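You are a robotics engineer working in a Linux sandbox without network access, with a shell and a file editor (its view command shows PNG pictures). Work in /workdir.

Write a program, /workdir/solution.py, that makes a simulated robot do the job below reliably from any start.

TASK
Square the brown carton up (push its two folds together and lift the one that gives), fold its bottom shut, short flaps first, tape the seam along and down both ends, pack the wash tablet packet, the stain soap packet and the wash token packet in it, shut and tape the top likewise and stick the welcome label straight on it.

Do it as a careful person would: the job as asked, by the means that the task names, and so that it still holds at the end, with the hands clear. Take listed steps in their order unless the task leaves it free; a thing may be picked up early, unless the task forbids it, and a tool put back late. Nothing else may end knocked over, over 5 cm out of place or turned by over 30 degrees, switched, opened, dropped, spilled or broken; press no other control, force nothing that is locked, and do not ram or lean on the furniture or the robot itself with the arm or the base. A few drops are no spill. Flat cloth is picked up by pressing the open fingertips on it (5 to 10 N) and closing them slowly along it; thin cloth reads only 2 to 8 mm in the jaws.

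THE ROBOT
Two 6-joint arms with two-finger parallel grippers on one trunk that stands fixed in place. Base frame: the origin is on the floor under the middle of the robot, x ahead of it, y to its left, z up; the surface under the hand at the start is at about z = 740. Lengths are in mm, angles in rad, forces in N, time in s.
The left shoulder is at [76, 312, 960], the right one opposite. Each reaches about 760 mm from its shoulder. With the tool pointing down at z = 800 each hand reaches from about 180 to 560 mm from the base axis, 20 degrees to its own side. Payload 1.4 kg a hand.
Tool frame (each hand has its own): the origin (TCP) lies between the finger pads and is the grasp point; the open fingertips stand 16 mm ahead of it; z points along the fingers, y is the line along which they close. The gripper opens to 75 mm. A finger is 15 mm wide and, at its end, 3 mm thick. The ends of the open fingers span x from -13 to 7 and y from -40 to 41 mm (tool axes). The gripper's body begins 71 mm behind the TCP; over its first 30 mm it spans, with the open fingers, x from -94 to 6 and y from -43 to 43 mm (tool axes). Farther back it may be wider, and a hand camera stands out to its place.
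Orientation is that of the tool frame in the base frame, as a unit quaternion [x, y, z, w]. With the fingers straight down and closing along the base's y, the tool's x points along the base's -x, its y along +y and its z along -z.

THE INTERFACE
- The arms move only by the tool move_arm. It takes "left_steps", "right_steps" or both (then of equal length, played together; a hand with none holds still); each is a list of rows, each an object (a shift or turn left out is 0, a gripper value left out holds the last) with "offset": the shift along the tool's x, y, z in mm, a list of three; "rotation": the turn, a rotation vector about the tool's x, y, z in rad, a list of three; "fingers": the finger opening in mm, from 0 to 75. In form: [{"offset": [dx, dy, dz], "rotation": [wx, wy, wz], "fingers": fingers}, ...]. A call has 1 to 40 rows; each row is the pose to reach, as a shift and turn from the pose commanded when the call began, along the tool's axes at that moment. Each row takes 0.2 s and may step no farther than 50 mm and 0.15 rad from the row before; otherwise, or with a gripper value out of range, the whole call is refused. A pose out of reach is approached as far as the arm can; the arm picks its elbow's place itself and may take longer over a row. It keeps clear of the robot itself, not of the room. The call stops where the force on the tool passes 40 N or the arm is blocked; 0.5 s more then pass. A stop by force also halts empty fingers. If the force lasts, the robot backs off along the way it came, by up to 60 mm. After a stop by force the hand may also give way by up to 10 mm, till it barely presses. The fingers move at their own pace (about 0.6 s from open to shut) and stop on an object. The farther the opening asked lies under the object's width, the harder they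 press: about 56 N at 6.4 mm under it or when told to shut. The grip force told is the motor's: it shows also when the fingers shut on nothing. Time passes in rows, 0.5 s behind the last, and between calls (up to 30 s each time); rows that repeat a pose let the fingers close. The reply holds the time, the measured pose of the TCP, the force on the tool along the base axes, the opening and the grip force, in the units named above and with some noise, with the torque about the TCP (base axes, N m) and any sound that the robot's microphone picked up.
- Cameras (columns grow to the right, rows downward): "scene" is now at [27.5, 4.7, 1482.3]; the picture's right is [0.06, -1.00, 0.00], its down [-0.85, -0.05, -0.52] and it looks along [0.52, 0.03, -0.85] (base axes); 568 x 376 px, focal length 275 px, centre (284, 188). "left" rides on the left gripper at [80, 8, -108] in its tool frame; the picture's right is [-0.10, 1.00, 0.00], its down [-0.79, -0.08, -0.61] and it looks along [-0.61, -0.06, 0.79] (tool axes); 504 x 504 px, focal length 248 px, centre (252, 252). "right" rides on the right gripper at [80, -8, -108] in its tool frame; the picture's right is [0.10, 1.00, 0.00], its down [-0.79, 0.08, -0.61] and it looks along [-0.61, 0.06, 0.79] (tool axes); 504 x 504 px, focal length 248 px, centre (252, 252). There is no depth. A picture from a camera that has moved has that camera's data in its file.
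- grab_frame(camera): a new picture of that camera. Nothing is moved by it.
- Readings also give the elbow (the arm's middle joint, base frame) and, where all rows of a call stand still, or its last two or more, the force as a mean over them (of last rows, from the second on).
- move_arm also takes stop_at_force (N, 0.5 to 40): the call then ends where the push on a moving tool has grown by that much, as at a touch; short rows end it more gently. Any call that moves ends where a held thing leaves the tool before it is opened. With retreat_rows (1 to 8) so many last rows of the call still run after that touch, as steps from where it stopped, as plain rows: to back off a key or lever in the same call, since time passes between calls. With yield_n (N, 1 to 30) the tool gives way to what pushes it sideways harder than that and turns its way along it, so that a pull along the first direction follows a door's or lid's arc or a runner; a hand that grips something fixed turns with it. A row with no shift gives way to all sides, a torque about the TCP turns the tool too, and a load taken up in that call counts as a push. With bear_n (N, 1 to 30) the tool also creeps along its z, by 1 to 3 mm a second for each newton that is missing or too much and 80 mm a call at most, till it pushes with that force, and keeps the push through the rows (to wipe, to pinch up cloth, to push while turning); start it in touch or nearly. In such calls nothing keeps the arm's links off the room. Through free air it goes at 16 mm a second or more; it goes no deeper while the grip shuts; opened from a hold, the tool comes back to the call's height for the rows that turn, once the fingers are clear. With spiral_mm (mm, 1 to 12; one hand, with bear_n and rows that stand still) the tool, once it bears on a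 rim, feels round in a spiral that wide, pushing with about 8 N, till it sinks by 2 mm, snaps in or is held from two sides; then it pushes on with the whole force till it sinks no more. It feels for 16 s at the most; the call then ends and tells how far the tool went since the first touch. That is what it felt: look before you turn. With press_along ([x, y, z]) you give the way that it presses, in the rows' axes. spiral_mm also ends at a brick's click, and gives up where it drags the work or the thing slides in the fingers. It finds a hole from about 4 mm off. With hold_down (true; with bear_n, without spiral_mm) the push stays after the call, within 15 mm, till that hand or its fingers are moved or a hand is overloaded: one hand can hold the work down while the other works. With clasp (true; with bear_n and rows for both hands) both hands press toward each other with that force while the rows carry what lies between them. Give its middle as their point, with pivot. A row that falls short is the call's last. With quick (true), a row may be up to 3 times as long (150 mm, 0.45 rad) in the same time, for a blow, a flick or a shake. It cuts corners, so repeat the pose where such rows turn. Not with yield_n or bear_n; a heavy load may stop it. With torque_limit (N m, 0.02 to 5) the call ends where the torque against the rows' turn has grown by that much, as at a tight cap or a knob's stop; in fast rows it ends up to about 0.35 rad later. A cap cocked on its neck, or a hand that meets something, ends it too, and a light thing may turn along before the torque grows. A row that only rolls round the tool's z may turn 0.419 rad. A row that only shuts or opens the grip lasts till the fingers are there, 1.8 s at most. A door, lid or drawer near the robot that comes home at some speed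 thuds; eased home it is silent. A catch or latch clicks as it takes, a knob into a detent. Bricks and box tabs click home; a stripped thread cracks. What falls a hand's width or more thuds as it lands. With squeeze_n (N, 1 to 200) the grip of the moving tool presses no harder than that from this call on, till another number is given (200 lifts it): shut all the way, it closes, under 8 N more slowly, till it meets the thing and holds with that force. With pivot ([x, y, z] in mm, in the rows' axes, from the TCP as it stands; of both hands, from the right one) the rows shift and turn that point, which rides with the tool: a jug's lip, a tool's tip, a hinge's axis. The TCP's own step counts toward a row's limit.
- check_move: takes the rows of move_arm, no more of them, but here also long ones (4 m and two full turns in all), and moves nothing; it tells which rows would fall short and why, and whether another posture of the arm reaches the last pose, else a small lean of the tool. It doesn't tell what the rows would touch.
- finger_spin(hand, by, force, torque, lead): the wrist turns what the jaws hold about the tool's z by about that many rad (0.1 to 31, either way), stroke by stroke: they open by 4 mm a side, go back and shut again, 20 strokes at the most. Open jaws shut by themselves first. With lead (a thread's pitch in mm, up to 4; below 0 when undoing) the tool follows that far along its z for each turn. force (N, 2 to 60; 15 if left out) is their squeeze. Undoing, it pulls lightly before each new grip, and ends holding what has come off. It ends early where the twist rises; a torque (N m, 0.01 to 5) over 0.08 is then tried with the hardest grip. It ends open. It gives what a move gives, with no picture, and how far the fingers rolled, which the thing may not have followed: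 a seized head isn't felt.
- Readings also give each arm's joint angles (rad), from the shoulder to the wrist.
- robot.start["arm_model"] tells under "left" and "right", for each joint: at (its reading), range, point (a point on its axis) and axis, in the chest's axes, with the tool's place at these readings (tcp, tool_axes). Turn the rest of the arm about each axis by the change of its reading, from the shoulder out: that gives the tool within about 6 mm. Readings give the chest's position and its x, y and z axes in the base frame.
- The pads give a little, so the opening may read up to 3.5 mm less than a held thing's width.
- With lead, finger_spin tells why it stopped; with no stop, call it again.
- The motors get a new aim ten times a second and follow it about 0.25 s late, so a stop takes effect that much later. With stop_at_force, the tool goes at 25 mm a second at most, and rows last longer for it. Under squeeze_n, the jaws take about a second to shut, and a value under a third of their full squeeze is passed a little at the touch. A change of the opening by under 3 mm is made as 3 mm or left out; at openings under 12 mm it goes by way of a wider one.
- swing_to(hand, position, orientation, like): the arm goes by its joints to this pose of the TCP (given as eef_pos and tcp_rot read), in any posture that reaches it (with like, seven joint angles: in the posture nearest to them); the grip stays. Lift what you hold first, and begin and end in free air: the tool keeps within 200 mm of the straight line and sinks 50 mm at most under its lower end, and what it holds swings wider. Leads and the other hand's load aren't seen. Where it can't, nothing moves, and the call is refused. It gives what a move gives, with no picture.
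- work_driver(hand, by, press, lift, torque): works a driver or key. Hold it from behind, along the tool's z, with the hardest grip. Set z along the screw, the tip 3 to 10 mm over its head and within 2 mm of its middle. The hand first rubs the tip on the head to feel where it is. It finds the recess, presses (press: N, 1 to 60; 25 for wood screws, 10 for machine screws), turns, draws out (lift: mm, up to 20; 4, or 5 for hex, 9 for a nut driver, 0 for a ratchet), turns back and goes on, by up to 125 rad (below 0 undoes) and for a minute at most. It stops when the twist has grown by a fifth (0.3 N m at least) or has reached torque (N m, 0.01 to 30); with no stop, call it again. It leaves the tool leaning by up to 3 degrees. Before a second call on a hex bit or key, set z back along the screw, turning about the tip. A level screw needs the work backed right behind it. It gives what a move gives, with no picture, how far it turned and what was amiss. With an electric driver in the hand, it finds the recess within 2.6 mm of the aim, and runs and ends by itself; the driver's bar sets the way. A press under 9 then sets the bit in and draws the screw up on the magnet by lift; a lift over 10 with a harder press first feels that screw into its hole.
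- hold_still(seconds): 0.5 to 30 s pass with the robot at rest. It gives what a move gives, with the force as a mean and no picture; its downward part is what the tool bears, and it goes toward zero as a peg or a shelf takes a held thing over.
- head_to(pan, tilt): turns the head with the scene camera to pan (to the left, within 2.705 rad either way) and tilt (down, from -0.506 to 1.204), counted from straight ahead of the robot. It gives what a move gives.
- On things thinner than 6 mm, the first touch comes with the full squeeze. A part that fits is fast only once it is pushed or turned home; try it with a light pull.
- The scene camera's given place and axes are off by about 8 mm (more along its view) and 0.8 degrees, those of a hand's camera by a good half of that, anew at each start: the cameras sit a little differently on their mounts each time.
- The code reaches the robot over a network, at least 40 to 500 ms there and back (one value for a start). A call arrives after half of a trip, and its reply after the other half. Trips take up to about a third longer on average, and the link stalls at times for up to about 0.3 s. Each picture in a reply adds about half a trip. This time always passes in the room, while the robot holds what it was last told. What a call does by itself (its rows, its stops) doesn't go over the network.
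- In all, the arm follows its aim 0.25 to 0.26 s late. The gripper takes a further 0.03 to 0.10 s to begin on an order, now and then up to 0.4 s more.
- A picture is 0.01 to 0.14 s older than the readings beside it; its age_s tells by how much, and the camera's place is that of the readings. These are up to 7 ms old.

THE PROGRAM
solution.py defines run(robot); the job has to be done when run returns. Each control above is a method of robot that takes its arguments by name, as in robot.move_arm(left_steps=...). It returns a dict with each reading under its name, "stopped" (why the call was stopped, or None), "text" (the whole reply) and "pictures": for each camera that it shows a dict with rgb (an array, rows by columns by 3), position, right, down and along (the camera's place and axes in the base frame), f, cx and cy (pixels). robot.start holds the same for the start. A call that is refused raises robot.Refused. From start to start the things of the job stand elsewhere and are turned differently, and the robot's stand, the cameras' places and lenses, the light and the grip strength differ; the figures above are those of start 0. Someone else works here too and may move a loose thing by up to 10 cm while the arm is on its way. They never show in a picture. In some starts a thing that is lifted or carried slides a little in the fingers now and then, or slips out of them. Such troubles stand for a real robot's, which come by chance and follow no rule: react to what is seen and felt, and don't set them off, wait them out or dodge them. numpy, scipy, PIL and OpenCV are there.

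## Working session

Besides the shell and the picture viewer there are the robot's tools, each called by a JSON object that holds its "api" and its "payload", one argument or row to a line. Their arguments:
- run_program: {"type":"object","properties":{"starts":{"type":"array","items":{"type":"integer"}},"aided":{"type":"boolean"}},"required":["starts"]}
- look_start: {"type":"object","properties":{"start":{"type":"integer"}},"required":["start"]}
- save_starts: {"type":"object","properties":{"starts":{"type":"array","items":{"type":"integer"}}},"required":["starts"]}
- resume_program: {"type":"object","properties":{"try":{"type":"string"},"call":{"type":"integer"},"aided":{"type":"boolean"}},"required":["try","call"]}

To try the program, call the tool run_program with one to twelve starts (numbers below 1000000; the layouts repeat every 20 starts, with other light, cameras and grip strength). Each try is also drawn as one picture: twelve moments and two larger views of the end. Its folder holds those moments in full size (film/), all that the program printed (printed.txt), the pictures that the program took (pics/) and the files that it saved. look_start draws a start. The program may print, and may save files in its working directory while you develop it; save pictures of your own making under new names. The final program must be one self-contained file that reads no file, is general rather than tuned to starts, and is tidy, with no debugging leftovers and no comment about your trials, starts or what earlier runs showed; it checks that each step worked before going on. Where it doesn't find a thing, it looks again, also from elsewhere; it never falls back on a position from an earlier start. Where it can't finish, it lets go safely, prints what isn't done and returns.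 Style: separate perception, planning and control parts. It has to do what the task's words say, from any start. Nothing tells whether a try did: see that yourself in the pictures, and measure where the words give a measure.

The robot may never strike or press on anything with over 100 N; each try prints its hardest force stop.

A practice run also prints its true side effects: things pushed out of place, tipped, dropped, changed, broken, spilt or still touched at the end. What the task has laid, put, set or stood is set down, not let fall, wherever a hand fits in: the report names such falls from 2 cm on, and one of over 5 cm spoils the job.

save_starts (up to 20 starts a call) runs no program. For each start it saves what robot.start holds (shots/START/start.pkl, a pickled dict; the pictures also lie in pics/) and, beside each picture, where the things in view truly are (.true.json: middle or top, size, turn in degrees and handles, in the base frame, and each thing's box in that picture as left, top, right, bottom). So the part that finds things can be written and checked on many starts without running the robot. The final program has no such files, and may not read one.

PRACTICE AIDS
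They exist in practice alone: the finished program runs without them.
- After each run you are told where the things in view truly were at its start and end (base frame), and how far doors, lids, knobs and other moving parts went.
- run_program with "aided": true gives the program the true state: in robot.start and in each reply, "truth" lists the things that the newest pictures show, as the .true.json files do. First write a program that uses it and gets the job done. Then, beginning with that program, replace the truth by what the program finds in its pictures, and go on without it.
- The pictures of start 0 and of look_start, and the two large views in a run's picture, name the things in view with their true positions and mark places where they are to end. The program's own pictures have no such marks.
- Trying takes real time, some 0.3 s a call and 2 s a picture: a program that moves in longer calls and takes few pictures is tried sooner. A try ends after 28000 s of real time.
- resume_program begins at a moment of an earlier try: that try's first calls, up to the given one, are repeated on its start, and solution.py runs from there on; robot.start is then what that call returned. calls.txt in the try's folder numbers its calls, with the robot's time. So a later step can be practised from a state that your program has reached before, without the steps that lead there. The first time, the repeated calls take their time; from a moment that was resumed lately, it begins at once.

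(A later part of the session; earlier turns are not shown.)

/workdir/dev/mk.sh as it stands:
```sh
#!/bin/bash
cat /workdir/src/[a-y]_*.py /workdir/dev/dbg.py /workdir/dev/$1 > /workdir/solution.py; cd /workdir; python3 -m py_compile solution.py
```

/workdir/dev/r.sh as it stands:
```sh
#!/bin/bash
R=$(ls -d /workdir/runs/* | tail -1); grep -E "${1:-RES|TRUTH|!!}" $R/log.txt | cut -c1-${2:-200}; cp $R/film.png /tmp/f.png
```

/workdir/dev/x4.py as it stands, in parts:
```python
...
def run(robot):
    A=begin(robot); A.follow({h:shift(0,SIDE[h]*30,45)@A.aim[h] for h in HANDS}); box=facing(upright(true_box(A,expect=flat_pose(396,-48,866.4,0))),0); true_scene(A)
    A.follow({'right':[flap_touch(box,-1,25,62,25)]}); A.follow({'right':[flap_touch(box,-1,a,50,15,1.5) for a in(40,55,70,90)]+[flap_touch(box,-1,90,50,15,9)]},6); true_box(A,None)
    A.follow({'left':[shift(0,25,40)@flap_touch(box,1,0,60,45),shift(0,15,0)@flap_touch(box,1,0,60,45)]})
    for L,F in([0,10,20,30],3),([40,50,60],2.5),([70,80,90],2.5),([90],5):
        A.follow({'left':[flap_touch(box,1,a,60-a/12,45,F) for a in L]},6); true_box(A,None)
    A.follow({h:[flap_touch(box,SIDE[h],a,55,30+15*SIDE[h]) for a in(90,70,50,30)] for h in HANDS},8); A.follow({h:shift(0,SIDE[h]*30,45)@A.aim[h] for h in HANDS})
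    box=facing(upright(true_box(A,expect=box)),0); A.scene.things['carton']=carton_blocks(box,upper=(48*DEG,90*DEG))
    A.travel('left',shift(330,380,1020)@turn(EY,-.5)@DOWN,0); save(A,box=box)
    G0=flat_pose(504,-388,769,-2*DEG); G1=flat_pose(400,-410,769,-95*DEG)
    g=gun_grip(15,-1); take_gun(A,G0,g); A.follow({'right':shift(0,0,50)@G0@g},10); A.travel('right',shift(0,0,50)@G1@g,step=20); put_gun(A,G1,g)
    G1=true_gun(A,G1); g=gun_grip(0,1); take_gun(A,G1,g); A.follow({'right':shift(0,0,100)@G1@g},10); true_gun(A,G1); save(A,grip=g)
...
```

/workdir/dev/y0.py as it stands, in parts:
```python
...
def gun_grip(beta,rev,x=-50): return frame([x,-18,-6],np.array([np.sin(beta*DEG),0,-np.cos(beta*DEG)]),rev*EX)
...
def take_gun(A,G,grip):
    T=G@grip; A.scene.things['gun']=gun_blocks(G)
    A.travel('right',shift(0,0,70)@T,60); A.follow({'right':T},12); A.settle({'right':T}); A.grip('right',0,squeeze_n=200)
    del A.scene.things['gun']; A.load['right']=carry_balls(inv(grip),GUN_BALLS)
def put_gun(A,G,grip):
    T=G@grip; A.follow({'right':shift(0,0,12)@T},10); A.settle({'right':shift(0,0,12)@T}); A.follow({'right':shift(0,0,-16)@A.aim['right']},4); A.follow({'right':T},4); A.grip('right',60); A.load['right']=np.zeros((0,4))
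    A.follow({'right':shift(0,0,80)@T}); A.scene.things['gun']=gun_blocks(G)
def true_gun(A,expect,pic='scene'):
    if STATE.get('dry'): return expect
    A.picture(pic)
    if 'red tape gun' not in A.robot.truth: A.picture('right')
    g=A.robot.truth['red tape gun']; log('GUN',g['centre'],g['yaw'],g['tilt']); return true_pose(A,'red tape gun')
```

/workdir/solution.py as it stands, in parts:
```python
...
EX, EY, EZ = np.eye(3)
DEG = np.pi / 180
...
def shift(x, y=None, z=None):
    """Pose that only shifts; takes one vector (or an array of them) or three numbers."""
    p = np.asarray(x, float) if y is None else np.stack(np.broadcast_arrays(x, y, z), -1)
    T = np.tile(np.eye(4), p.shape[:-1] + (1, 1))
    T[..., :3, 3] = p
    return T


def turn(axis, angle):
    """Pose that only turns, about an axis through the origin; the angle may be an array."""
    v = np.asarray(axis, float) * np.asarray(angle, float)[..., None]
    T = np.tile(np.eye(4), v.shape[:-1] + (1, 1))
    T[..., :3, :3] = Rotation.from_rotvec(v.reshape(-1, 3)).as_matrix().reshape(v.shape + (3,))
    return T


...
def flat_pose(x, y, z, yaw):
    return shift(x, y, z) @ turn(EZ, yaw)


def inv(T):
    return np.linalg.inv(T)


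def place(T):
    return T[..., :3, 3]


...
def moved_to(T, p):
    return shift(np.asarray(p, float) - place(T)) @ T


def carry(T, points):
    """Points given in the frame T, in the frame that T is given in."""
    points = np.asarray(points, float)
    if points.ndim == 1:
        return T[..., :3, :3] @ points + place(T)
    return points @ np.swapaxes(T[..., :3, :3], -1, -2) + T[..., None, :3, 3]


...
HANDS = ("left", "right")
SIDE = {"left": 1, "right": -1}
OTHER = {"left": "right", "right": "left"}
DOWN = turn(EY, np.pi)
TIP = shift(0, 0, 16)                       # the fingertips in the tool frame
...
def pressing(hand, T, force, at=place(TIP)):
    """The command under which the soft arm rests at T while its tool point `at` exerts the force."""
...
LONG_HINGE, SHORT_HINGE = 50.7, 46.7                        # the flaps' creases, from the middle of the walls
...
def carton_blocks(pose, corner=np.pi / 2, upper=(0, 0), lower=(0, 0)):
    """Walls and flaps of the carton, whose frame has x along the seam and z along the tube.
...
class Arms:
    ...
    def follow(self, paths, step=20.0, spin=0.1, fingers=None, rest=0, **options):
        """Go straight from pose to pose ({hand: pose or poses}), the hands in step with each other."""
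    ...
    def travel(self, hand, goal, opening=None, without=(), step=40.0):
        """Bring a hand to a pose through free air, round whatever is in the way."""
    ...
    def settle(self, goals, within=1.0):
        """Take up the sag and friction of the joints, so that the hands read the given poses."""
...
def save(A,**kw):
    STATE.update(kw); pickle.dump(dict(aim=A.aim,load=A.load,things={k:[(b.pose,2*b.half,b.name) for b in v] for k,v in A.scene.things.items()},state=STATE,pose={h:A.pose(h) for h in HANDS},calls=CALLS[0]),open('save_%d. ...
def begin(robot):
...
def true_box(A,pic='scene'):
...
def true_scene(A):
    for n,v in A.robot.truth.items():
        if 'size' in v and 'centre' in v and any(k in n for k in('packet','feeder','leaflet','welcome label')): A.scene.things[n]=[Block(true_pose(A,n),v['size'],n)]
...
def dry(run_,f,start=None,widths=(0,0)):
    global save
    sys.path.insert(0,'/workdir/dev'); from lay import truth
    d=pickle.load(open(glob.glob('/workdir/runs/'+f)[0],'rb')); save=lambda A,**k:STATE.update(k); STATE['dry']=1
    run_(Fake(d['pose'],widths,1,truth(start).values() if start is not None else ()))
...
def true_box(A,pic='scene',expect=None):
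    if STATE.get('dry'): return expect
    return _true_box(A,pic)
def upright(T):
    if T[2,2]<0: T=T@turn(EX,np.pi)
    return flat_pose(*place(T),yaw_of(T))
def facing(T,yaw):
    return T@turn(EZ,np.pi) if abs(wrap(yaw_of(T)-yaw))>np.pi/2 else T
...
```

```bash
cd /workdir/dev; sed -i 's/A.follow({h:shift(0,SIDE\[h\]\*30,45)@A.aim\[h\] for h in HANDS})$/A.follow({h:shift(-20,SIDE[h]*40,30)@A.aim[h] for h in HANDS})/' x4.py; ./mk.sh x4.py
```

```text
(no output)
```

{"api": "resume_program", "payload": {
  "try": "034_start8",
  "call": 111,
  "aided": true
}}

```text
start 8: the program ran to its end; ended at 258 s after 38 calls; force stops 0; side effects: wc gun is still touched; picture: runs/035_start8/film.png
truly, at the start (base frame, mm): brown carton middle [476.0, 97.0, 742.0], turned -90.0 degrees; wash tablet packet middle [575.0, 414.0, 758.0], turned -31.0 degrees; brown carton inside top [431.0, 97.0, 818.0], turned -90.0 degrees; stain soap packet middle [348.0, 355.0, 755.0], turned 94.0 degrees; wash token packet middle [683.0, 122.0, 755.0], turned -36.0 degrees; welcome label middle [590.0, -235.0, 815.0], turned -90.0 degrees; brown carton back bottom flap middle [387.0, -53.0, 751.0], turned to 0.0 degrees (shut 90.0, open 0.0); brown carton left bottom flap middle [391.0, 132.0, 748.0], turned to 0.0 degrees (shut 90.0, open 0.0); brown carton left wall middle [476.0, 132.0, 748.0], turned to 2.0 degrees (shut 90.0, open 0.0); brown carton front bottom flap middle [387.0, 97.0, 742.0], turned to 0.0 degrees (shut 90.0, open 0.0); brown carton back wall middle [476.0, -53.0, 751.0], turned to 178.0 degrees (shut 90.0, open 0.0); brown carton left top flap middle [561.0, 132.0, 748.0], turned to 0.0 degrees (shut 90.0, open 0.0);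 brown carton front top flap middle [565.0, 97.0, 742.0], turned to 0.0 degrees (shut 90.0, open 0.0); brown carton back top flap middle [564.0, -53.0, 751.0], turned to 0.0 degrees (shut 90.0, open 0.0)
truly, at the end (base frame, mm): brown carton middle [395.0, -15.0, 866.0], turned -180.0 degrees; wash tablet packet middle [575.0, 414.0, 758.0], turned -31.0 degrees; brown carton inside top [395.0, -92.0, 911.0], turned -180.0 degrees; stain soap packet middle [334.0, 328.0, 755.0], turned 95.0 degrees; wash token packet middle [683.0, 122.0, 755.0], turned -36.0 degrees; welcome label middle [590.0, -235.0, 815.0], turned -90.0 degrees; red tape gun middle [391.0, -403.0, 855.0], turned -95.0 degrees; brown carton back wall middle [388.0, -169.0, 866.0], turned to 92.6 degrees (shut 90.0, open 0.0); brown carton back top flap middle [388.0, -164.0, 778.0], turned to 7.2 degrees (shut 90.0, open 0.0); brown carton back bottom flap middle [388.0, -139.0, 940.0], turned to 53.1 degrees (shut 90.0, open 0.0); brown carton right bottom flap middle [318.0, -94.0, 912.0], turned to 90.9 degrees (shut 90.0, open 0.0); brown carton right wall middle [280.0, -93.0, 866.0], turned to 87.4 degrees (shut 90.0, open 0.0); label feeder middle [616.0, -235.0, 777.0], turned -90.0 degrees; brown carton left bottom flap middle [465.0, -91.0, 911.0], turned to 93.3 degrees (shut 90.0, open 0.0); brown carton right top flap middle [280.0, -92.0, 781.0], turned to -0.0 degrees (shut 90.0, open 0.0); brown carton left top flap middle [503.0, -92.0, 781.0], turned to -0.0 degrees (shut 90.0, open 0.0)
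truly, parts that move: brown carton back bottom flap turns from 90 (shut) to 0 (open) degrees: 0 at the start, 0 to 90.3 on the way, 53.1 at the end; brown carton left bottom flap turns from 90 (shut) to 0 (open) degrees: 0 at the start, 0 to 93.3 on the way, 93.3 at the end; brown carton left wall turns from 90 (shut) to 0 (open) degrees: 2 at the start, 2 to 87.4 on the way, 87.4 at the end; brown carton front bottom flap turns from 90 (shut) to 0 (open) degrees: 0 at the start, 0 to 13.8 on the way, 2.6 at the end; brown carton back wall turns from 90 (shut) to 0 (open) degrees: 178 at the start, 92.6 to 178 on the way, 92.6 at the end; brown carton left top flap turns from 90 (shut) to 0 (open) degrees: 0 at the start, 0 to 0 on the way, -0 at the end; brown carton front top flap turns from 90 (shut) to 0 (open) degrees: 0 at the start, -5.5 to 0.7 on the way, -1.1 at the end; brown carton back top flap turns from 90 (shut) to 0 (open) degrees: 0 at the start, 0 to 18.7 on the way, 7.2 at the end
```

```bash
cd /workdir/dev; ./r.sh "." 130 | awk 'NR<20 || /BOX|SAVED|GUN|stop/'
```

```text
resumed /workdir/runs/034_start8/save_111.pkl
   #112 t192 l [ 396  100 1016] lag [ 2  0 -3] F [-2  0 -1] w 0.0 m0.23 
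   #112 t192 r [ 395  -91 1018] lag [-1  1 -1] F [1 0 0] w 0.0 m0.22 
BOX [395.9 -48.  866.4] yaw -179.3 Z [  -0.    0. -100.] W 87 BB=49 BT=2 FB=3 FT=-1 LB=93 RB=91 
   #114 t194 r [ 397 -102  984] lag [0 0 9] F [0 0 1] w 0.0 m0.27 
   #115 t198 r [399 -73 918] lag [ 4 13 22] F [-1  0  4] w 0.0 m0.39 
BOX [396.  -49.2 866.4] yaw -179.2 Z [   0.   -0. -100.] W 87 BB=90 BT=3 FB=3 LB=93 RB=91 
   #116 t200 l [396  49 979] lag [2 1 2] F [2 0 1] w 0.0 m0.51 
   #117 t203 l [396  12 967] lag [ 3 13  0] F [2 4 3] w 0.0 m0.50 
BOX [395.8 -56.3 866.2] yaw -179.3 Z [  -0.    0. -100.] W 87 BB=90 BT=8 FB=9 LB=93 RB=91 
   #118 t205 l [398   3 942] lag [ 4 19  3] F [-1  6  3] w 0.0 m0.51 
BOX [394.5 -67.4 865.3] yaw -179.4 Z [   0.    1. -100.] W 87 BB=90 BT=14 FB=6 LB=93 RB=91 
   #119 t207 l [399  -4 926] lag [ 5 15 17] F [-2  7  7] w 0.0 m0.53 
BOX [394.3 -74.6 864.3] yaw -179.5 Z [   0.    3. -100.] W 87 BB=90 BT=19 FB=3 FT=-4 LB=93 RB=91 
   #120 t208 l [398  -3 926] lag [ 7  9 30] F [0 7 9] w 0.0 m0.54 
BOX [394.3 -74.9 864.3] yaw -179.5 Z [   0.    3. -100.] W 87 BB=90 BT=19 FB=3 FT=-4 LB=93 RB=91 
   #121 t212 l [396   4 964] lag [ 1  0 -3] F [ 1  0 -1] w 0.0 m0.50 
   #121 t212 r [ 396 -101  967] lag [0 0 0] F [1 0 0] w 0.0 m0.19 
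   #122 t213 l [378  44 996] lag [ 3 -1 -1] F [-1 -1 -2] w 0.0 m0.52 
BOX [391.5 -92.2 866.3] yaw -180.0 Z [   0.    0. -100.] W 87 BB=53 BT=7 FB=3 FT=-1 LB=93 RB=91 
SAVED at call 124 035_start8
GUN [400.0, -411.0, 769.0] -95.0 0
GUN [391.0, -403.0, 855.0] -95.0 3
SAVED at call 149 035_start8
```

```bash
cd /workdir/dev; cat >> y0.py <<'E'
def flap_push(box,s,a,r,lean,N=0,D=0,half=76.5,hinge=LONG_HINGE,off=4.):
    hand='left' if s>0 else 'right'
    T=box@shift(0,s*half,hinge)@turn(EX,s*a*DEG)@shift(0,s*off,r)
    R=moved_to(box@turn(EX,-s*lean*DEG)@turn(EY,-10*DEG)@DOWN,place(T))@inv(TIP)
    return pressing(hand,R,-s*N*T[:3,1]-D*T[:3,2])
E
cat y0.py > x5.py; cat >> x5.py <<'E'
def run(robot):
    A=begin(robot); box=STATE['box']; true_scene(A); bad=shift(0,7,0)@box
    def arc(L,**k):
        A.follow({h:[shift(0,0,2.5*SIDE[h])@flap_push(bad,SIDE[h],*l) for l in L] for h in HANDS},6,**k); true_box(A,None)
    arc([(-25,64,68)]); arc([(0,60,68),(3,60,68,2,0.5)]); arc([(14,60,68,5,2)]); arc([(25,60,65,5,2)]); arc([(35,59,58,4.5,2),(45,58,50,4.5,2)]); arc([(60,56,40,4.5,1),(75,54,30,4.5,0),(90,52,25,5,0)]); arc([(90,52,25,8,0)],rest=2)
    arc([(90,52,25),(70,54,30),(50,58,40),(25,62,45)]); A.follow({h:shift(-10,SIDE[h]*50,25)@A.aim[h] for h in HANDS})
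    box=facing(upright(true_box(A,expect=box)),0); A.scene.things['carton']=carton_blocks(box,upper=(48*DEG,90*DEG))
    A.travel('left',shift(330,380,1020)@turn(EY,-.5)@DOWN,0); save(A,box=box)
    G0=flat_pose(504,-388,769,-2*DEG); G1=flat_pose(400,-410,769,-95*DEG)
    g=gun_grip(15,-1); take_gun(A,G0,g); A.follow({'right':shift(0,0,50)@G0@g},10); A.travel('right',shift(0,0,50)@G1@g,step=20); put_gun(A,G1,g)
    G1=true_gun(A,G1); g=gun_grip(0,1); take_gun(A,G1,g); A.follow({'right':shift(0,0,100)@G1@g},10); true_gun(A,G1); save(A,grip=g)
if __name__=='__main__': dry(run,'034*/save_102.pkl',8)
E
./mk.sh x5.py; cd /tmp; python3 /workdir/solution.py 2>&1 | grep -E "!!|Error|Trouble| m-| m0.[01]"; python3 /workdir/solution.py 2>&1 | tail -1
```

```text
   #132 t55 r [ 389 -355  850] lag [2 4 3] F [0 0 0] w 0.0 m0.53 
```

{"api": "resume_program", "payload": {
  "try": "034_start8",
  "call": 102,
  "aided": true
}}

```text
start 8: the program ran to its end; ended at 237 s after 34 calls; force stops 0; side effects: wc gun is still touched; picture: runs/036_start8/film.png
truly, at the start (base frame, mm): brown carton middle [476.0, 97.0, 742.0], turned -90.0 degrees; wash tablet packet middle [575.0, 414.0, 758.0], turned -31.0 degrees; brown carton inside top [431.0, 97.0, 818.0], turned -90.0 degrees; stain soap packet middle [348.0, 355.0, 755.0], turned 94.0 degrees; wash token packet middle [683.0, 122.0, 755.0], turned -36.0 degrees; welcome label middle [590.0, -235.0, 815.0], turned -90.0 degrees; brown carton back bottom flap middle [387.0, -53.0, 751.0], turned to 0.0 degrees (shut 90.0, open 0.0); brown carton left bottom flap middle [391.0, 132.0, 748.0], turned to 0.0 degrees (shut 90.0, open 0.0); brown carton left wall middle [476.0, 132.0, 748.0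], turned to 2.0 degrees (shut 90.0, open 0.0); brown carton front bottom flap middle [387.0, 97.0, 742.0], turned to 0.0 degrees (shut 90.0, open 0.0); brown carton back wall middle [476.0, -53.0, 751.0], turned to 178.0 degrees (shut 90.0, open 0.0); brown carton left top flap middle [561.0, 132.0, 748.0], turned to 0.0 degrees (shut 90.0, open 0.0); brown carton front top flap middle [565.0, 97.0, 742.0], turned to 0.0 degrees (shut 90.0, open 0.0); brown carton back top flap middle [564.0, -53.0, 751.0], turned to 0.0 degrees (shut 90.0, open 0.0)
truly, at the end (base frame, mm): brown carton middle [392.0, 41.0, 866.0], turned 179.0 degrees; wash tablet packet middle [575.0, 414.0, 758.0], turned -31.0 degrees; brown carton inside top [391.0, -36.0, 911.0], turned 179.0 degrees; stain soap packet middle [334.0, 328.0, 755.0], turned 95.0 degrees; wash token packet middle [683.0, 122.0, 755.0], turned -36.0 degrees; welcome label middle [590.0, -235.0, 815.0], turned -90.0 degrees; red tape gun middle [388.0, -405.0, 856.0], turned -95.0 degrees; brown carton back top flap middle [383.0, -111.0, 778.0], turned to 1.7 degrees (shut 90.0, open 0.0); label feeder middle [616.0, -235.0, 777.0], turned -90.0 degrees; brown carton back bottom flap middle [384.0, -83.0, 942.0], turned to 49.8 degrees (shut 90.0, open 0.0); brown carton right bottom flap middle [314.0, -36.0, 913.0], turned to 90.9 degrees (shut 90.0, open 0.0); brown carton right wall middle [276.0, -34.0, 866.0], turned to 87.4 degrees (shut 90.0, open 0.0); brown carton left bottom flap middle [461.0, -35.0, 911.0], turned to 93.3 degrees (shut 90.0, open 0.0); brown carton right top flap middle [276.0, -34.0, 782.0], turned to -0.0 degrees (shut 90.0, open 0.0); brown carton front bottom flap middle [392.0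, 40.0, 955.0], turned to 1.5 degrees (shut 90.0, open 0.0); brown carton left top flap middle [500.0, -37.0, 782.0], turned to 0.0 degrees (shut 90.0, open 0.0)
truly, parts that move: brown carton back bottom flap turns from 90 (shut) to 0 (open) degrees: 0 at the start, 0 to 90.3 on the way, 49.8 at the end; brown carton left bottom flap turns from 90 (shut) to 0 (open) degrees: 0 at the start, 0 to 93.3 on the way, 93.3 at the end; brown carton left wall turns from 90 (shut) to 0 (open) degrees: 2 at the start, 2 to 87.5 on the way, 87.4 at the end; brown carton front bottom flap turns from 90 (shut) to 0 (open) degrees: 0 at the start, 0 to 10.8 on the way, 1.5 at the end; brown carton back wall turns from 90 (shut) to 0 (open) degrees: 178 at the start, 92.5 to 178 on the way, 92.6 at the end; brown carton left top flap turns from 90 (shut) to 0 (open) degrees: 0 at the start, 0 to 0 on the way, 0 at the end; brown carton front top flap turns from 90 (shut) to 0 (open) degrees: 0 at the start, -4.1 to 0.7 on the way, -1.2 at the end; brown carton back top flap turns from 90 (shut) to 0 (open) degrees: 0 at the start, 0 to 8.7 on the way, 1.7 at the end
```

```bash
cd /workdir/dev; ./r.sh "." 130 | awk 'NR<25 || /BOX|SAVED|GUN|stop/'
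```

```text
resumed /workdir/runs/034_start8/save_102.pkl
   #103 t177 l [397 118 974] lag [ 2  0 -2] F [2 0 1] w 0.0 m0.40 
   #103 t177 r [397 -94 973] lag [1 2 2] F [ 2 -1  1] w 0.0 m0.42 
BOX [395.5   4.  866.4] yaw -179.4 Z [   0.   -0. -100.] W 87 LB=93 RB=91 
   #104 t179 l [396  89 978] lag [ 3  3 -1] F [-3  2  0] w 0.0 m0.45 
   #104 t179 r [396 -66 978] lag [ 2 -3  4] F [ 4 -2  1] w 0.0 m0.47 
BOX [392.8   8.1 866.4] yaw 178.4 Z [   0.   -0. -100.] W 87 BB=3 FB=2 LB=93 RB=91 
   #105 t180 l [398  83 968] lag [ 9 10  0] F [-2  5  1] w 0.0 m0.51 
   #105 t180 r [395 -58 969] lag [ 5 -7  7] F [-2 -5  1] w 0.0 m0.51 
BOX [392.8   8.1 866.5] yaw 178.4 Z [   0.   -0. -100.] W 87 BB=12 FB=9 LB=93 RB=91 
   #106 t182 l [403  80 957] lag [14 16 -3] F [ 0 10  2] w 0.0 m0.61 
   #106 t182 r [398 -53 964] lag [  7 -11   9] F [ 0 -7  2] w 0.0 m0.58 
BOX [392.8   6.6 866.5] yaw 178.3 Z [   0.    0. -100.] W 87 BB=20 BT=2 FB=11 LB=93 RB=91 
   #107 t183 l [405  73 945] lag [16 20  1] F [-2  7  2] w 0.0 m0.69 
   #107 t183 r [398 -39 953] lag [ 8 -8 15] F [-2 -8  1] w 0.0 m0.68 
BOX [393.5   0.6 866.4] yaw 177.6 Z [  -0.   -0. -100.] W 87 BB=46 BT=5 FB=7 FT=-1 LB=93 RB=91 
   #108 t186 l [403  65 924] lag [16 18 20] F [0 5 9] w 0.0 m0.56 
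   #108 t186 r [397 -29 918] lag [ 9 -4 20] F [-4 -5  4] w 0.0 m0.54 
BOX [393.1  -4.5 866.1] yaw 177.4 Z [   0.    0. -100.] W 88 BB=90 BT=8 FB=4 FT=-4 LB=93 RB=91 
   #109 t187 l [403  65 924] lag [21 10 30] F [ 1  6 11] w 0.0 m0.56 
   #109 t187 r [397 -30 917] lag [14  3 30] F [ 0 -3  9] w 0.0 m0.53 
BOX [393.1  -4.8 866. ] yaw 177.3 Z [   0.    0. -100.] W 88 BB=90 BT=9 FB=4 FT=-4 LB=93 RB=91 
   #110 t192 l [397  65 976] lag [ 2  0 -1] F [ 0 -1 -1] w 0.0 m0.63 
   #110 t192 r [397 -42 976] lag [1 1 3] F [2 1 0] w 0.0 m0.62 
BOX [387.8 -35.5 866.4] yaw 179.2 Z [   0.   -0. -100.] W 87 BB=50 BT=2 FB=2 FT=-1 LB=93 RB=91 
BOX [387.7 -35.5 866.5] yaw 179.2 Z [  -0.   -0. -100.] W 87 BB=50 BT=2 FB=2 FT=-1 LB=93 RB=91 
SAVED at call 113 036_start8
GUN [397.0, -414.0, 769.0] -95.0 0
GUN [388.0, -405.0, 856.0] -95.0 3
SAVED at call 136 036_start8
```

```bash
cd /workdir/dev; cat >> y0.py <<'E'
def fold_one(A,box,s,half=76.5,hinge=LONG_HINGE,peak=7.,last=90):
    hand='left' if s>0 else 'right'; other=OTHER[hand]
    def back(F,gap=0):
        T=moved_to(box@turn(EX,s*70*DEG)@turn(EY,-10*DEG)@DOWN,carry(box,[0,-s*(half+2.5+gap),hinge-13]))@inv(TIP)
        return pressing(other,T,s*F*box[:3,1])
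    push=lambda a,N,r=60:flap_push(box,s,a,r,np.interp(a,[20,90],[62,22]),N,0,half,hinge)
    A.travel(other,back(0,28),0); A.travel(hand,shift(s*28*box[:3,1])@push(0,0,62),0)
    K=[(0,0,62),(6,.45,62),(14,1,62),(30,1,60),(45,.85,58),(60,.75,56),(75,.75,54),(90,.9,52)]
    for k in (K[:1],K[1:3],K[3:4],K[4:6],K[6:]):
        A.follow({hand:[push(a,n*peak,r) for a,n,r in k],other:[back(n*peak*np.interp(a,[14,45,70],[.95,.6,0])) for a,n,r in k]},6); true_box(A,None)
    A.follow({hand:[push(a,0,r) for a,r in((90,52),(70,54),(50,58),(25,62))],other:[back(0,g) for g in(10,20,30,30)]},10)
E
cat y0.py > x5.py; cat >> x5.py <<'E'
def run(robot):
    A=begin(robot); box=STATE['box']; true_scene(A)
    fold_one(A,shift(0,5,0)@box,1); box=facing(upright(true_box(A,expect=box)),0); A.scene.things['carton']=carton_blocks(box,upper=(0,90*DEG))[:2*3]+carton_blocks(box,upper=(0,90*DEG))[6:]
    A.scene.things['carton'][1]=carton_blocks(box,upper=(48*DEG,90*DEG))[1]
    fold_one(A,shift(0,5,0)@box,-1)
    box=facing(upright(true_box(A,expect=box)),0); A.scene.things['carton']=carton_blocks(box,upper=(48*DEG,90*DEG))
    A.travel('left',shift(330,380,1020)@turn(EY,-.5)@DOWN,0); save(A,box=box)
    G0=flat_pose(504,-388,769,-2*DEG); G1=flat_pose(400,-410,769,-95*DEG)
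    g=gun_grip(15,-1); take_gun(A,G0,g); A.follow({'right':shift(0,0,50)@G0@g},10); A.travel('right',shift(0,0,50)@G1@g,step=20); put_gun(A,G1,g)
    G1=true_gun(A,G1); g=gun_grip(0,1); take_gun(A,G1,g); A.follow({'right':shift(0,0,100)@G1@g},10); true_gun(A,G1); save(A,grip=g)
if __name__=='__main__': dry(run,'034*/save_102.pkl',8)
E
./mk.sh x5.py; cd /tmp; python3 /workdir/solution.py 2>&1 | grep -E "!!|Error|Trouble| m-| m0.[01]"; python3 /workdir/solution.py 2>&1 | tail -1
```

```text
   #139 t66 r [ 389 -355  850] lag [2 4 3] F [0 0 0] w 0.0 m0.53 
```

{"api": "resume_program", "payload": {
  "try": "034_start8",
  "call": 102,
  "aided": true
}}

```text
start 8: the program ran to its end; ended at 250 s after 42 calls; force stops 0; side effects: wc gun is still touched; picture: runs/037_start8/film.png
truly, at the start (base frame, mm): brown carton middle [476.0, 97.0, 742.0], turned -90.0 degrees; wash tablet packet middle [575.0, 414.0, 758.0], turned -31.0 degrees; brown carton inside top [431.0, 97.0, 818.0], turned -90.0 degrees; stain soap packet middle [348.0, 355.0, 755.0], turned 94.0 degrees; wash token packet middle [683.0, 122.0, 755.0], turned -36.0 degrees; welcome label middle [590.0, -235.0, 815.0], turned -90.0 degrees; brown carton back bottom flap middle [387.0, -53.0, 751.0], turned to 0.0 degrees (shut 90.0, open 0.0); brown carton left bottom flap middle [391.0, 132.0, 748.0], turned to 0.0 degrees (shut 90.0, open 0.0); brown carton left wall middle [476.0, 132.0, 748.0], turned to 2.0 degrees (shut 90.0, open 0.0); brown carton front bottom flap middle [387.0, 97.0, 742.0], turned to 0.0 degrees (shut 90.0, open 0.0); brown carton back wall middle [476.0, -53.0, 751.0], turned to 178.0 degrees (shut 90.0, open 0.0); brown carton left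 top flap middle [561.0, 132.0, 748.0], turned to 0.0 degrees (shut 90.0, open 0.0); brown carton front top flap middle [565.0, 97.0, 742.0], turned to 0.0 degrees (shut 90.0, open 0.0); brown carton back top flap middle [564.0, -53.0, 751.0], turned to 0.0 degrees (shut 90.0, open 0.0)
truly, at the end (base frame, mm): brown carton middle [504.0, -34.0, 929.0], turned 177.0 degrees; wash tablet packet middle [575.0, 414.0, 758.0], turned -31.0 degrees; stain soap packet middle [334.0, 328.0, 755.0], turned 95.0 degrees; wash token packet middle [683.0, 122.0, 755.0], turned -36.0 degrees; welcome label middle [590.0, -235.0, 815.0], turned -90.0 degrees; red tape gun middle [393.0, -404.0, 856.0], turned -95.0 degrees; brown carton back bottom flap middle [491.0, -172.0, 818.0], turned to 0.3 degrees (shut 90.0, open 0.0); brown carton right bottom flap middle [424.0, -102.0, 872.0], turned to 90.5 degrees (shut 90.0, open 0.0); label feeder middle [616.0, -235.0, 777.0], turned -90.0 degrees; brown carton front bottom flap middle [500.0, -117.0, 960.0], turned to 0.9 degrees (shut 90.0, open 0.0); brown carton back wall middle [495.0, -89.0, 785.0], turned to 92.6 degrees (shut 90.0, open 0.0); brown carton right wall middle [388.0, -56.0, 857.0], turned to 87.4 degrees (shut 90.0, open 0.0); brown carton left bottom flap middle [571.0, -106.0, 874.0], turned to 93.2 degrees (shut 90.0, open 0.0); brown carton left wall middle [611.0, -67.0, 857.0], turned to 87.4 degrees (shut 90.0, open 0.0); brown carton right top flap middle [392.0, 23.0, 826.0], turned to -0.0 degrees (shut 90.0, open 0.0); brown carton front top flap middle [508.0, 49.0, 896.0], turned to -0.0 degrees (shut 90.0, open 0.0)
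truly, parts that move: brown carton back bottom flap turns from 90 (shut) to 0 (open) degrees: 0 at the start, 0 to 1.6 on the way, 0.3 at the end; brown carton left bottom flap turns from 90 (shut) to 0 (open) degrees: 0 at the start, 0 to 93.3 on the way, 93.2 at the end; brown carton left wall turns from 90 (shut) to 0 (open) degrees: 2 at the start, 2 to 87.4 on the way, 87.4 at the end; brown carton front bottom flap turns from 90 (shut) to 0 (open) degrees: 0 at the start, 0 to 7.8 on the way, 0.9 at the end; brown carton back wall turns from 90 (shut) to 0 (open) degrees: 178 at the start, 92.6 to 178 on the way, 92.6 at the end; brown carton left top flap turns from 90 (shut) to 0 (open) degrees: 0 at the start, 0 to 0 on the way, 0 at the end; brown carton front top flap turns from 90 (shut) to 0 (open) degrees: 0 at the start, -1.2 to 0.7 on the way, -0 at the end; brown carton back top flap turns from 90 (shut) to 0 (open) degrees: 0 at the start, 0 to 2.5 on the way, 1.6 at the end
```

```bash
cd /workdir/dev; ./r.sh "." 130 | awk 'NR<19 || /BOX|SAVED|GUN|stop/'
```

```text
resumed /workdir/runs/034_start8/save_102.pkl
   #103 t177 r [399 -98 913] lag [3 0 9] F [0 0 1] w 0.0 m0.38 
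   #104 t178 l [396 117 978] lag [ 2  0 -1] F [2 1 0] w 0.0 m0.51 
   #105 t180 l [396  90 979] lag [2 1 0] F [ 3  1 -1] w 0.0 m0.54 
   #105 t180 r [398 -70 912] lag [2 0 8] F [ 0 -1  0] w 0.0 m0.43 
BOX [395.    7.5 866.4] yaw -179.7 Z [  -0.   -0. -100.] W 87 LB=93 RB=91 
   #106 t182 l [399  75 980] lag [12 12  2] F [2 6 2] w 0.0 m0.56 
   #106 t182 r [394 -68 907] lag [ 6 -9 -2] F [-1 -5 -1] w 0.0 m0.44 
BOX [408.   15.3 880.6] yaw 174.2 Z [  2.  22. -97.] W 87 FB=6 LB=93 RB=91 
   #107 t184 l [408  72 967] lag [21 21  4] F [-1  9  3] w 0.0 m0.72 
   #107 t184 r [394 -73 905] lag [  4 -12  -4] F [-4 -9 -1] w 0.0 m0.43 
BOX [407.5  11.6 881.9] yaw 174.4 Z [  2.  25. -97.] W 87 FB=3 LB=93 RB=91 
   #108 t186 l [402  71 928] lag [14 31 -5] F [-4 10  2] w 0.0 m0.64 
   #108 t186 r [400 -78 903] lag [  5 -10  -2] F [ 0 -7 -1] w 0.0 m0.45 
BOX [399.5  -1.  866.4] yaw 176.0 Z [   0.   -0. -100.] W 87 BT=2 FB=2 LB=93 RB=91 
   #109 t188 l [402  68 923] lag [17 20 25] F [ 2  6 11] w 0.0 m0.53 
   #109 t188 r [401 -79 902] lag [ 4 -9 -2] F [-1 -6  0] w 0.0 m0.45 
BOX [399.5  -2.  866.4] yaw 176.0 Z [   0.    0. -100.] W 87 BT=2 FB=8 LB=93 RB=91 
BOX [398.2  -7.2 875.7] yaw 177.7 Z [  0.  14. -99.] W 87 FB=2 FT=-1 LB=93 RB=91 
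BOX [398.8  -4.7 866.4] yaw 177.0 Z [   0.   -0. -100.] W 87 FB=2 LB=93 RB=91 
BOX [398.  -15.2 866.4] yaw 177.1 Z [  -0.    0. -100.] W 87 FB=2 LB=93 RB=91 
BOX [398.  -15.2 866.4] yaw 177.1 Z [  -0.    0. -100.] W 87 FB=2 LB=93 RB=91 
BOX [398.2 -14.2 866.4] yaw 177.1 Z [   0.    0. -100.] W 87 BB=2 FB=2 LB=93 RB=91 
BOX [398.2 -14.3 866.4] yaw 177.1 Z [  -0.    0. -100.] W 87 FB=1 LB=93 RB=91 
BOX [398.2 -13.9 866.4] yaw 177.1 Z [  -0.    0. -100.] W 87 FB=1 LB=93 RB=91 
SAVED at call 121 037_start8
GUN [401.0, -412.0, 769.0] -95.0 0
GUN [393.0, -404.0, 856.0] -95.0 3
SAVED at call 144 037_start8
```

```bash
cd /workdir/dev; cat >> y0.py <<'E'
def fold_one(A,box,s,half=76.5,hinge=LONG_HINGE,peak=6.,out=15):
    hand='left' if s>0 else 'right'; other=OTHER[hand]
    def back(F,gap=0):
        T=moved_to(box@turn(EX,s*50*DEG)@turn(EY,-10*DEG)@DOWN,carry(box,[0,-s*(half+2.5+gap),hinge-14]))@inv(TIP)
        return pressing(other,T,s*F*box[:3,1])
    def push(y,z,lean,H=0,V=0):
        T=moved_to(box@turn(EY,-out*DEG)@turn(EX,-s*lean*DEG)@DOWN@turn(EZ,s*np.pi/2),carry(box,[0,s*(half+y),hinge+z]))@inv(TIP)
        return pressing(hand,T,-s*H*box[:3,1]-V*EZ,[-20,0,0])
    A.travel(other,back(0,28),0); A.travel(hand,push(65,55,5),0); A.settle({hand:push(65,55,5)},2)
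    K=[(38,46,5,0,0),(20,44,5,1,.85),(0,40,5,.85,.75),(-20,34,8,.6,.6),(-38,26,14,.45,.75),(-46,14,18,.2,.85),(-48,2,20,0,.9)]
    for k in (K[:1],K[1:2],K[2:3],K[3:4],K[4:5],K[5:]):
        A.follow({hand:[push(y,z,l,H*peak,V*peak) for y,z,l,H,V in k],other:[back(max(0,H*peak-2.5)) for y,z,l,H,V in k]},6); true_box(A,None)
    A.follow({hand:[push(*k) for k in((-48,2,20),(-44,22,20),(-25,50,20),(0,75,20))],other:[back(0,g) for g in(10,20,30,30)]},10)
E
python3 - <<'E'
s=open('x5.py').read(); s=s[s.index('def run(robot)'):]
open('x5.py','w').write(open('y0.py').read()+s)
E
./mk.sh x5.py; cd /tmp; python3 /workdir/solution.py 2>&1 | grep -E "!!|Error|Trouble| m-| m0.[01]"; python3 /workdir/solution.py 2>&1 | tail -1
```

```text
   #143 t77 r [ 389 -355  850] lag [2 4 3] F [0 0 0] w 0.0 m0.53 
```

{"api": "resume_program", "payload": {
  "try": "034_start8",
  "call": 102,
  "aided": true
}}

```text
start 8: the program ran to its end; ended at 264 s after 48 calls; force stops 0; side effects: wc gun is still touched; picture: runs/038_start8/film.png
truly, at the start (base frame, mm): brown carton middle [476.0, 97.0, 742.0], turned -90.0 degrees; wash tablet packet middle [575.0, 414.0, 758.0], turned -31.0 degrees; brown carton inside top [431.0, 97.0, 818.0], turned -90.0 degrees; stain soap packet middle [348.0, 355.0, 755.0], turned 94.0 degrees; wash token packet middle [683.0, 122.0, 755.0], turned -36.0 degrees; welcome label middle [590.0, -235.0, 815.0], turned -90.0 degrees; brown carton back bottom flap middle [387.0, -53.0, 751.0], turned to 0.0 degrees (shut 90.0, open 0.0); brown carton left bottom flap middle [391.0, 132.0, 748.0], turned to 0.0 degrees (shut 90.0, open 0.0); brown carton left wall middle [476.0, 132.0, 748.0], turned to 2.0 degrees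 (shut 90.0, open 0.0); brown carton front bottom flap middle [387.0, 97.0, 742.0], turned to 0.0 degrees (shut 90.0, open 0.0); brown carton back wall middle [476.0, -53.0, 751.0], turned to 178.0 degrees (shut 90.0, open 0.0); brown carton left top flap middle [561.0, 132.0, 748.0], turned to 0.0 degrees (shut 90.0, open 0.0); brown carton front top flap middle [565.0, 97.0, 742.0], turned to 0.0 degrees (shut 90.0, open 0.0); brown carton back top flap middle [564.0, -53.0, 751.0], turned to 0.0 degrees (shut 90.0, open 0.0)
truly, at the end (base frame, mm): brown carton middle [390.0, 106.0, 866.0], turned 179.0 degrees; wash tablet packet middle [575.0, 414.0, 758.0], turned -31.0 degrees; brown carton inside top [388.0, 29.0, 911.0], turned 179.0 degrees; stain soap packet middle [334.0, 328.0, 755.0], turned 95.0 degrees; wash token packet middle [683.0, 122.0, 755.0], turned -36.0 degrees; welcome label middle [590.0, -235.0, 815.0], turned -90.0 degrees; red tape gun middle [391.0, -404.0, 855.0], turned -95.0 degrees; label feeder middle [616.0, -235.0, 777.0], turned -90.0 degrees; brown carton front bottom flap middle [390.0, 94.0, 953.0], turned to 18.2 degrees (shut 90.0, open 0.0); brown carton back wall middle [380.0, -47.0, 866.0], turned to 92.6 degrees (shut 90.0, open 0.0); brown carton back top flap middle [380.0, -48.0, 778.0], turned to -0.6 degrees (shut 90.0, open 0.0); brown carton back bottom flap middle [380.0, -37.0, 954.0], turned to 16.2 degrees (shut 90.0, open 0.0); brown carton right bottom flap middle [311.0, 29.0, 913.0], turned to 90.9 degrees (shut 90.0, open 0.0); brown carton front top flap middle [390.0, 105.0, 778.0], turned to 1.8 degrees (shut 90.0, open 0.0); brown carton right wall middle [273.0, 32.0, 866.0], turned to 87.4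 degrees (shut 90.0, open 0.0); brown carton left bottom flap middle [459.0, 29.0, 911.0], turned to 93.3 degrees (shut 90.0, open 0.0)
truly, parts that move: brown carton back bottom flap turns from 90 (shut) to 0 (open) degrees: 0 at the start, 0 to 34.9 on the way, 16.2 at the end; brown carton left bottom flap turns from 90 (shut) to 0 (open) degrees: 0 at the start, 0 to 93.3 on the way, 93.3 at the end; brown carton left wall turns from 90 (shut) to 0 (open) degrees: 2 at the start, 2 to 87.7 on the way, 87.4 at the end; brown carton front bottom flap turns from 90 (shut) to 0 (open) degrees: 0 at the start, 0 to 38 on the way, 18.2 at the end; brown carton back wall turns from 90 (shut) to 0 (open) degrees: 178 at the start, 92.3 to 178 on the way, 92.6 at the end; brown carton left top flap turns from 90 (shut) to 0 (open) degrees: 0 at the start, 0 to 0 on the way, 0 at the end; brown carton front top flap turns from 90 (shut) to 0 (open) degrees: 0 at the start, -1.1 to 6.7 on the way, 1.8 at the end; brown carton back top flap turns from 90 (shut) to 0 (open) degrees: 0 at the start, -0.6 to 4.5 on the way, -0.6 at the end
```

```bash
cd /workdir/dev; ./r.sh "." 130 | awk 'NR<25 || /BOX|SAVED|GUN|stop/'
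```

```text
resumed /workdir/runs/034_start8/save_102.pkl
   #103 t176 r [399 -97 912] lag [2 1 9] F [1 0 1] w 0.0 m0.73 
   #104 t180 l [395 150 976] lag [ 1 -1  4] F [-1  0  1] w 0.0 m0.46 
   #105 t181 l [394 150 971] lag [ 1 -1  2] F [ 2 -1  0] w 0.0 m0.47 
   #106 t183 l [395 124 964] lag [0 1 1] F [-1  1  0] w 0.0 m0.48 
   #106 t183 r [398 -70 910] lag [2 0 7] F [-2 -1  0] w 0.0 m0.75 
BOX [395.    8.3 866.4] yaw -179.9 Z [   0.   -0. -100.] W 87 LB=93 RB=91 
   #107 t186 l [393  93 959] lag [ 4 19 10] F [1 4 4] w 0.0 m0.50 
   #107 t186 r [397 -69 909] lag [ 3 -8 -1] F [-1 -3 -1] w 0.0 m0.75 
BOX [394.9   9.2 866.4] yaw -179.8 Z [  -0.    0. -100.] W 87 FB=14 LB=93 RB=91 
   #108 t187 l [393  80 955] lag [ 3 21  9] F [-2  5  3] w 0.0 m0.48 
   #108 t187 r [397 -69 908] lag [ 3 -6  0] F [-1 -3  1] w 0.0 m0.75 
BOX [394.9   8.9 866.4] yaw -179.9 Z [  -0.    0. -100.] W 87 BT=1 FB=24 LB=93 RB=91 
   #109 t188 l [393  69 951] lag [ 2 21 10] F [2 2 5] w 0.0 m0.50 
   #109 t188 r [397 -72 906] lag [ 1 -5  1] F [ 0 -3  0] w 0.0 m0.75 
BOX [394.9   6.7 867. ] yaw -179.8 Z [  -0.    1. -100.] W 87 BT=2 FB=31 LB=93 RB=91 
   #110 t190 l [393  60 943] lag [ 7 21 14] F [1 3 6] w 0.0 m0.53 
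   #110 t190 r [398 -73 905] lag [ 2 -4  2] F [ 0 -3  0] w 0.0 m0.75 
BOX [394.9   5.1 866.4] yaw -179.9 Z [  -0.    0. -100.] W 87 BT=4 FB=37 LB=93 RB=91 
   #111 t191 l [392  72 926] lag [12 21 28] F [-1  4 11] w 0.0 m0.60 
   #111 t191 r [398 -74 905] lag [ 2 -4  2] F [ 1 -3  0] w 0.0 m0.75 
BOX [394.9   4.1 866.4] yaw -179.9 Z [  -0.    0. -100.] W 87 BT=4 FB=38 LB=93 RB=91 
   #112 t195 l [396  86 989] lag [ 1  0 -3] F [ 0  0 -1] w 0.0 m0.53 
   #112 t195 r [397 -98 905] lag [1 2 2] F [0 0 0] w 0.0 m0.74 
BOX [393.5  -0.4 866.4] yaw -176.5 Z [   0.   -0. -100.] W 87 BT=2 FB=18 LB=93 RB=91 
BOX [393.5  -0.4 866.4] yaw -176.6 Z [  -0.   -0. -100.] W 87 FB=18 FT=-1 LB=93 RB=91 
BOX [393.5   3.4 866.4] yaw -176.6 Z [  -0.    0. -100.] W 88 BB=15 FB=18 LB=93 RB=91 
BOX [393.5   5.5 866.6] yaw -176.7 Z [  -0.   -0. -100.] W 88 BB=25 FB=18 FT=2 LB=93 RB=91 
BOX [393.5   7.3 867.2] yaw -176.6 Z [   0.   -1. -100.] W 88 BB=31 FB=18 FT=3 LB=93 RB=91 
BOX [392.8  10.9 866.3] yaw -176.8 Z [   0.   -0. -100.] W 87 BB=34 FB=18 FT=6 LB=93 RB=91 
BOX [392.6  11.8 866.2] yaw -176.6 Z [   0.   -0. -100.] W 87 BB=35 FB=18 FT=7 LB=93 RB=91 
BOX [385.   29.4 866.4] yaw 178.8 Z [  -0.    0. -100.] W 87 BB=16 FB=18 FT=2 LB=93 RB=91 
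SAVED at call 127 038_start8
GUN [399.0, -412.0, 769.0] -95.0 0
GUN [391.0, -404.0, 855.0] -95.0 3
SAVED at call 150 038_start8
```

```bash
cd /workdir/dev; for f in y0.py x5.py; do sed -i 's/K=\[(38,46,5,0,0).*/K=[(34,52,5,0,0),(14,52,5,.8,.8),(-8,51,5,.8,.8),(-28,48,8,.7,.7),(-43,38,14,.55,.8),(-53,21,18,.3,.9),(-55,2,20,0,1)]/; s/((-48,2,20),(-44,22,20),(-25,50,20),(0,75,20))/((-55,2,20),(-50,25,20),(-32,52,20),(-5,80,20))/' $f; done; ./mk.sh x5.py
```

```text
(no output)
```

{"api": "resume_program", "payload": {
  "try": "034_start8",
  "call": 102,
  "aided": true
}}

```text
start 8: the program ran to its end; ended at 266 s after 48 calls; force stops 0; side effects: wc gun is still touched; picture: runs/039_start8/film.png
truly, at the start (base frame, mm): brown carton middle [476.0, 97.0, 742.0], turned -90.0 degrees; wash tablet packet middle [575.0, 414.0, 758.0], turned -31.0 degrees; brown carton inside top [431.0, 97.0, 818.0], turned -90.0 degrees; stain soap packet middle [348.0, 355.0, 755.0], turned 94.0 degrees; wash token packet middle [683.0, 122.0, 755.0], turned -36.0 degrees; welcome label middle [590.0, -235.0, 815.0], turned -90.0 degrees; brown carton back bottom flap middle [387.0, -53.0, 751.0], turned to 0.0 degrees (shut 90.0, open 0.0); brown carton left bottom flap middle [391.0, 132.0, 748.0], turned to 0.0 degrees (shut 90.0, open 0.0); brown carton left wall middle [476.0, 132.0, 748.0], turned to 2.0 degrees (shut 90.0, open 0.0); brown carton front bottom flap middle [387.0, 97.0, 742.0], turned to 0.0 degrees (shut 90.0, open 0.0); brown carton back wall middle [476.0, -53.0, 751.0], turned to 178.0 degrees (shut 90.0, open 0.0); brown carton left top flap middle [561.0, 132.0, 748.0], turned to 0.0 degrees (shut 90.0, open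 0.0); brown carton front top flap middle [565.0, 97.0, 742.0], turned to 0.0 degrees (shut 90.0, open 0.0); brown carton back top flap middle [564.0, -53.0, 751.0], turned to 0.0 degrees (shut 90.0, open 0.0)
truly, at the end (base frame, mm): brown carton middle [394.0, 104.0, 866.0], turned 179.0 degrees; wash tablet packet middle [575.0, 414.0, 758.0], turned -31.0 degrees; brown carton inside top [393.0, 27.0, 911.0], turned 179.0 degrees; stain soap packet middle [334.0, 328.0, 755.0], turned 95.0 degrees; wash token packet middle [683.0, 122.0, 755.0], turned -36.0 degrees; welcome label middle [590.0, -235.0, 815.0], turned -90.0 degrees; red tape gun middle [392.0, -404.0, 855.0], turned -95.0 degrees; label feeder middle [616.0, -235.0, 777.0], turned -90.0 degrees; brown carton front bottom flap middle [394.0, 91.0, 953.0], turned to 18.9 degrees (shut 90.0, open 0.0); brown carton back wall middle [385.0, -50.0, 866.0], turned to 92.6 degrees (shut 90.0, open 0.0); brown carton back top flap middle [385.0, -50.0, 778.0], turned to -0.6 degrees (shut 90.0, open 0.0); brown carton back bottom flap middle [386.0, -39.0, 954.0], turned to 16.5 degrees (shut 90.0, open 0.0); brown carton right bottom flap middle [316.0, 27.0, 913.0], turned to 90.9 degrees (shut 90.0, open 0.0); brown carton front top flap middle [394.0, 103.0, 778.0], turned to 1.6 degrees (shut 90.0, open 0.0); brown carton right wall middle [278.0, 29.0, 866.0], turned to 87.4 degrees (shut 90.0, open 0.0); brown carton left bottom flap middle [464.0, 27.0, 911.0], turned to 93.3 degrees (shut 90.0, open 0.0)
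truly, parts that move: brown carton back bottom flap turns from 90 (shut) to 0 (open) degrees: 0 at the start, 0 to 35.8 on the way, 16.5 at the end; brown carton left bottom flap turns from 90 (shut) to 0 (open) degrees: 0 at the start, 0 to 93.3 on the way, 93.3 at the end; brown carton left wall turns from 90 (shut) to 0 (open) degrees: 2 at the start, 2 to 87.5 on the way, 87.4 at the end; brown carton front bottom flap turns from 90 (shut) to 0 (open) degrees: 0 at the start, 0 to 39.3 on the way, 18.9 at the end; brown carton back wall turns from 90 (shut) to 0 (open) degrees: 178 at the start, 92.5 to 178 on the way, 92.6 at the end; brown carton left top flap turns from 90 (shut) to 0 (open) degrees: 0 at the start, 0 to 0 on the way, 0 at the end; brown carton front top flap turns from 90 (shut) to 0 (open) degrees: 0 at the start, -1.4 to 8.4 on the way, 1.6 at the end; brown carton back top flap turns from 90 (shut) to 0 (open) degrees: 0 at the start, -0.6 to 6 on the way, -0.6 at the end
```

```bash
cd /workdir/dev; ./r.sh "." 130 | awk '/#1(0[7-9]|1[01]) .* l / || /BOX|SAVED|GUN|stop/'
```

```text
BOX [395.5   8.4 866.4] yaw -179.6 Z [  -0.   -0. -100.] W 87 LB=93 RB=91 
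   #107 t185 l [393  93 965] lag [ 3 18  9] F [0 5 2] w 0.0 m0.46 
BOX [394.9   9.9 866.5] yaw -179.9 Z [  -0.    0. -100.] W 88 FB=11 LB=93 RB=91 
   #108 t187 l [392  78 962] lag [ 2 25  7] F [-1  5  2] w 0.0 m0.42 
BOX [395.    9.6 866.6] yaw -179.9 Z [  -0.    0. -100.] W 87 FB=23 LB=93 RB=91 
   #109 t188 l [392  64 961] lag [ 3 27  7] F [-1  7  0] w 0.0 m0.43 
BOX [395.    7.4 868.6] yaw -179.9 Z [  -0.    3. -100.] W 87 FB=30 LB=93 RB=91 
   #110 t190 l [393  55 951] lag [ 7 25 10] F [-1  5  4] w 0.0 m0.50 
BOX [394.9   5.8 866.4] yaw -179.9 Z [  -0.    0. -100.] W 87 BT=4 FB=37 LB=93 RB=91 
   #111 t192 l [390  70 925] lag [12 25 29] F [-1  5 12] w 0.0 m0.59 
BOX [394.9   2.6 866.3] yaw -179.9 Z [  -0.    0. -100.] W 87 BT=6 FB=39 FT=-1 LB=93 RB=91 
BOX [393.8  -5.  866.4] yaw -177.9 Z [   0.   -0. -100.] W 87 BT=1 FB=19 LB=93 RB=91 
BOX [393.8  -4.9 866.4] yaw -177.9 Z [  -0.    0. -100.] W 87 FB=19 FT=-1 LB=93 RB=91 
BOX [393.8  -0.5 866.4] yaw -178.0 Z [  -0.    0. -100.] W 87 BB=12 FB=19 LB=93 RB=91 
BOX [393.8   0.1 866.9] yaw -178.0 Z [  -0.   -0. -100.] W 87 BB=24 FB=19 LB=93 RB=91 
BOX [393.7   2.4 869.1] yaw -178.0 Z [   0.   -3. -100.] W 87 BB=31 FB=19 LB=93 RB=91 
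BOX [393.5   7.4 867. ] yaw -178.0 Z [  -0.   -1. -100.] W 87 BB=32 FB=19 FT=6 LB=93 RB=91 
BOX [393.1  10.7 866.1] yaw -178.1 Z [   0.   -0. -100.] W 87 BB=36 FB=19 FT=8 LB=93 RB=91 
BOX [389.8  27.1 866.4] yaw 179.1 Z [  -0.    0. -100.] W 87 BB=16 FB=19 FT=2 LB=93 RB=91 
SAVED at call 126 039_start8
GUN [400.0, -412.0, 769.0] -95.0 0
GUN [392.0, -404.0, 855.0] -95.0 3
SAVED at call 150 039_start8
```

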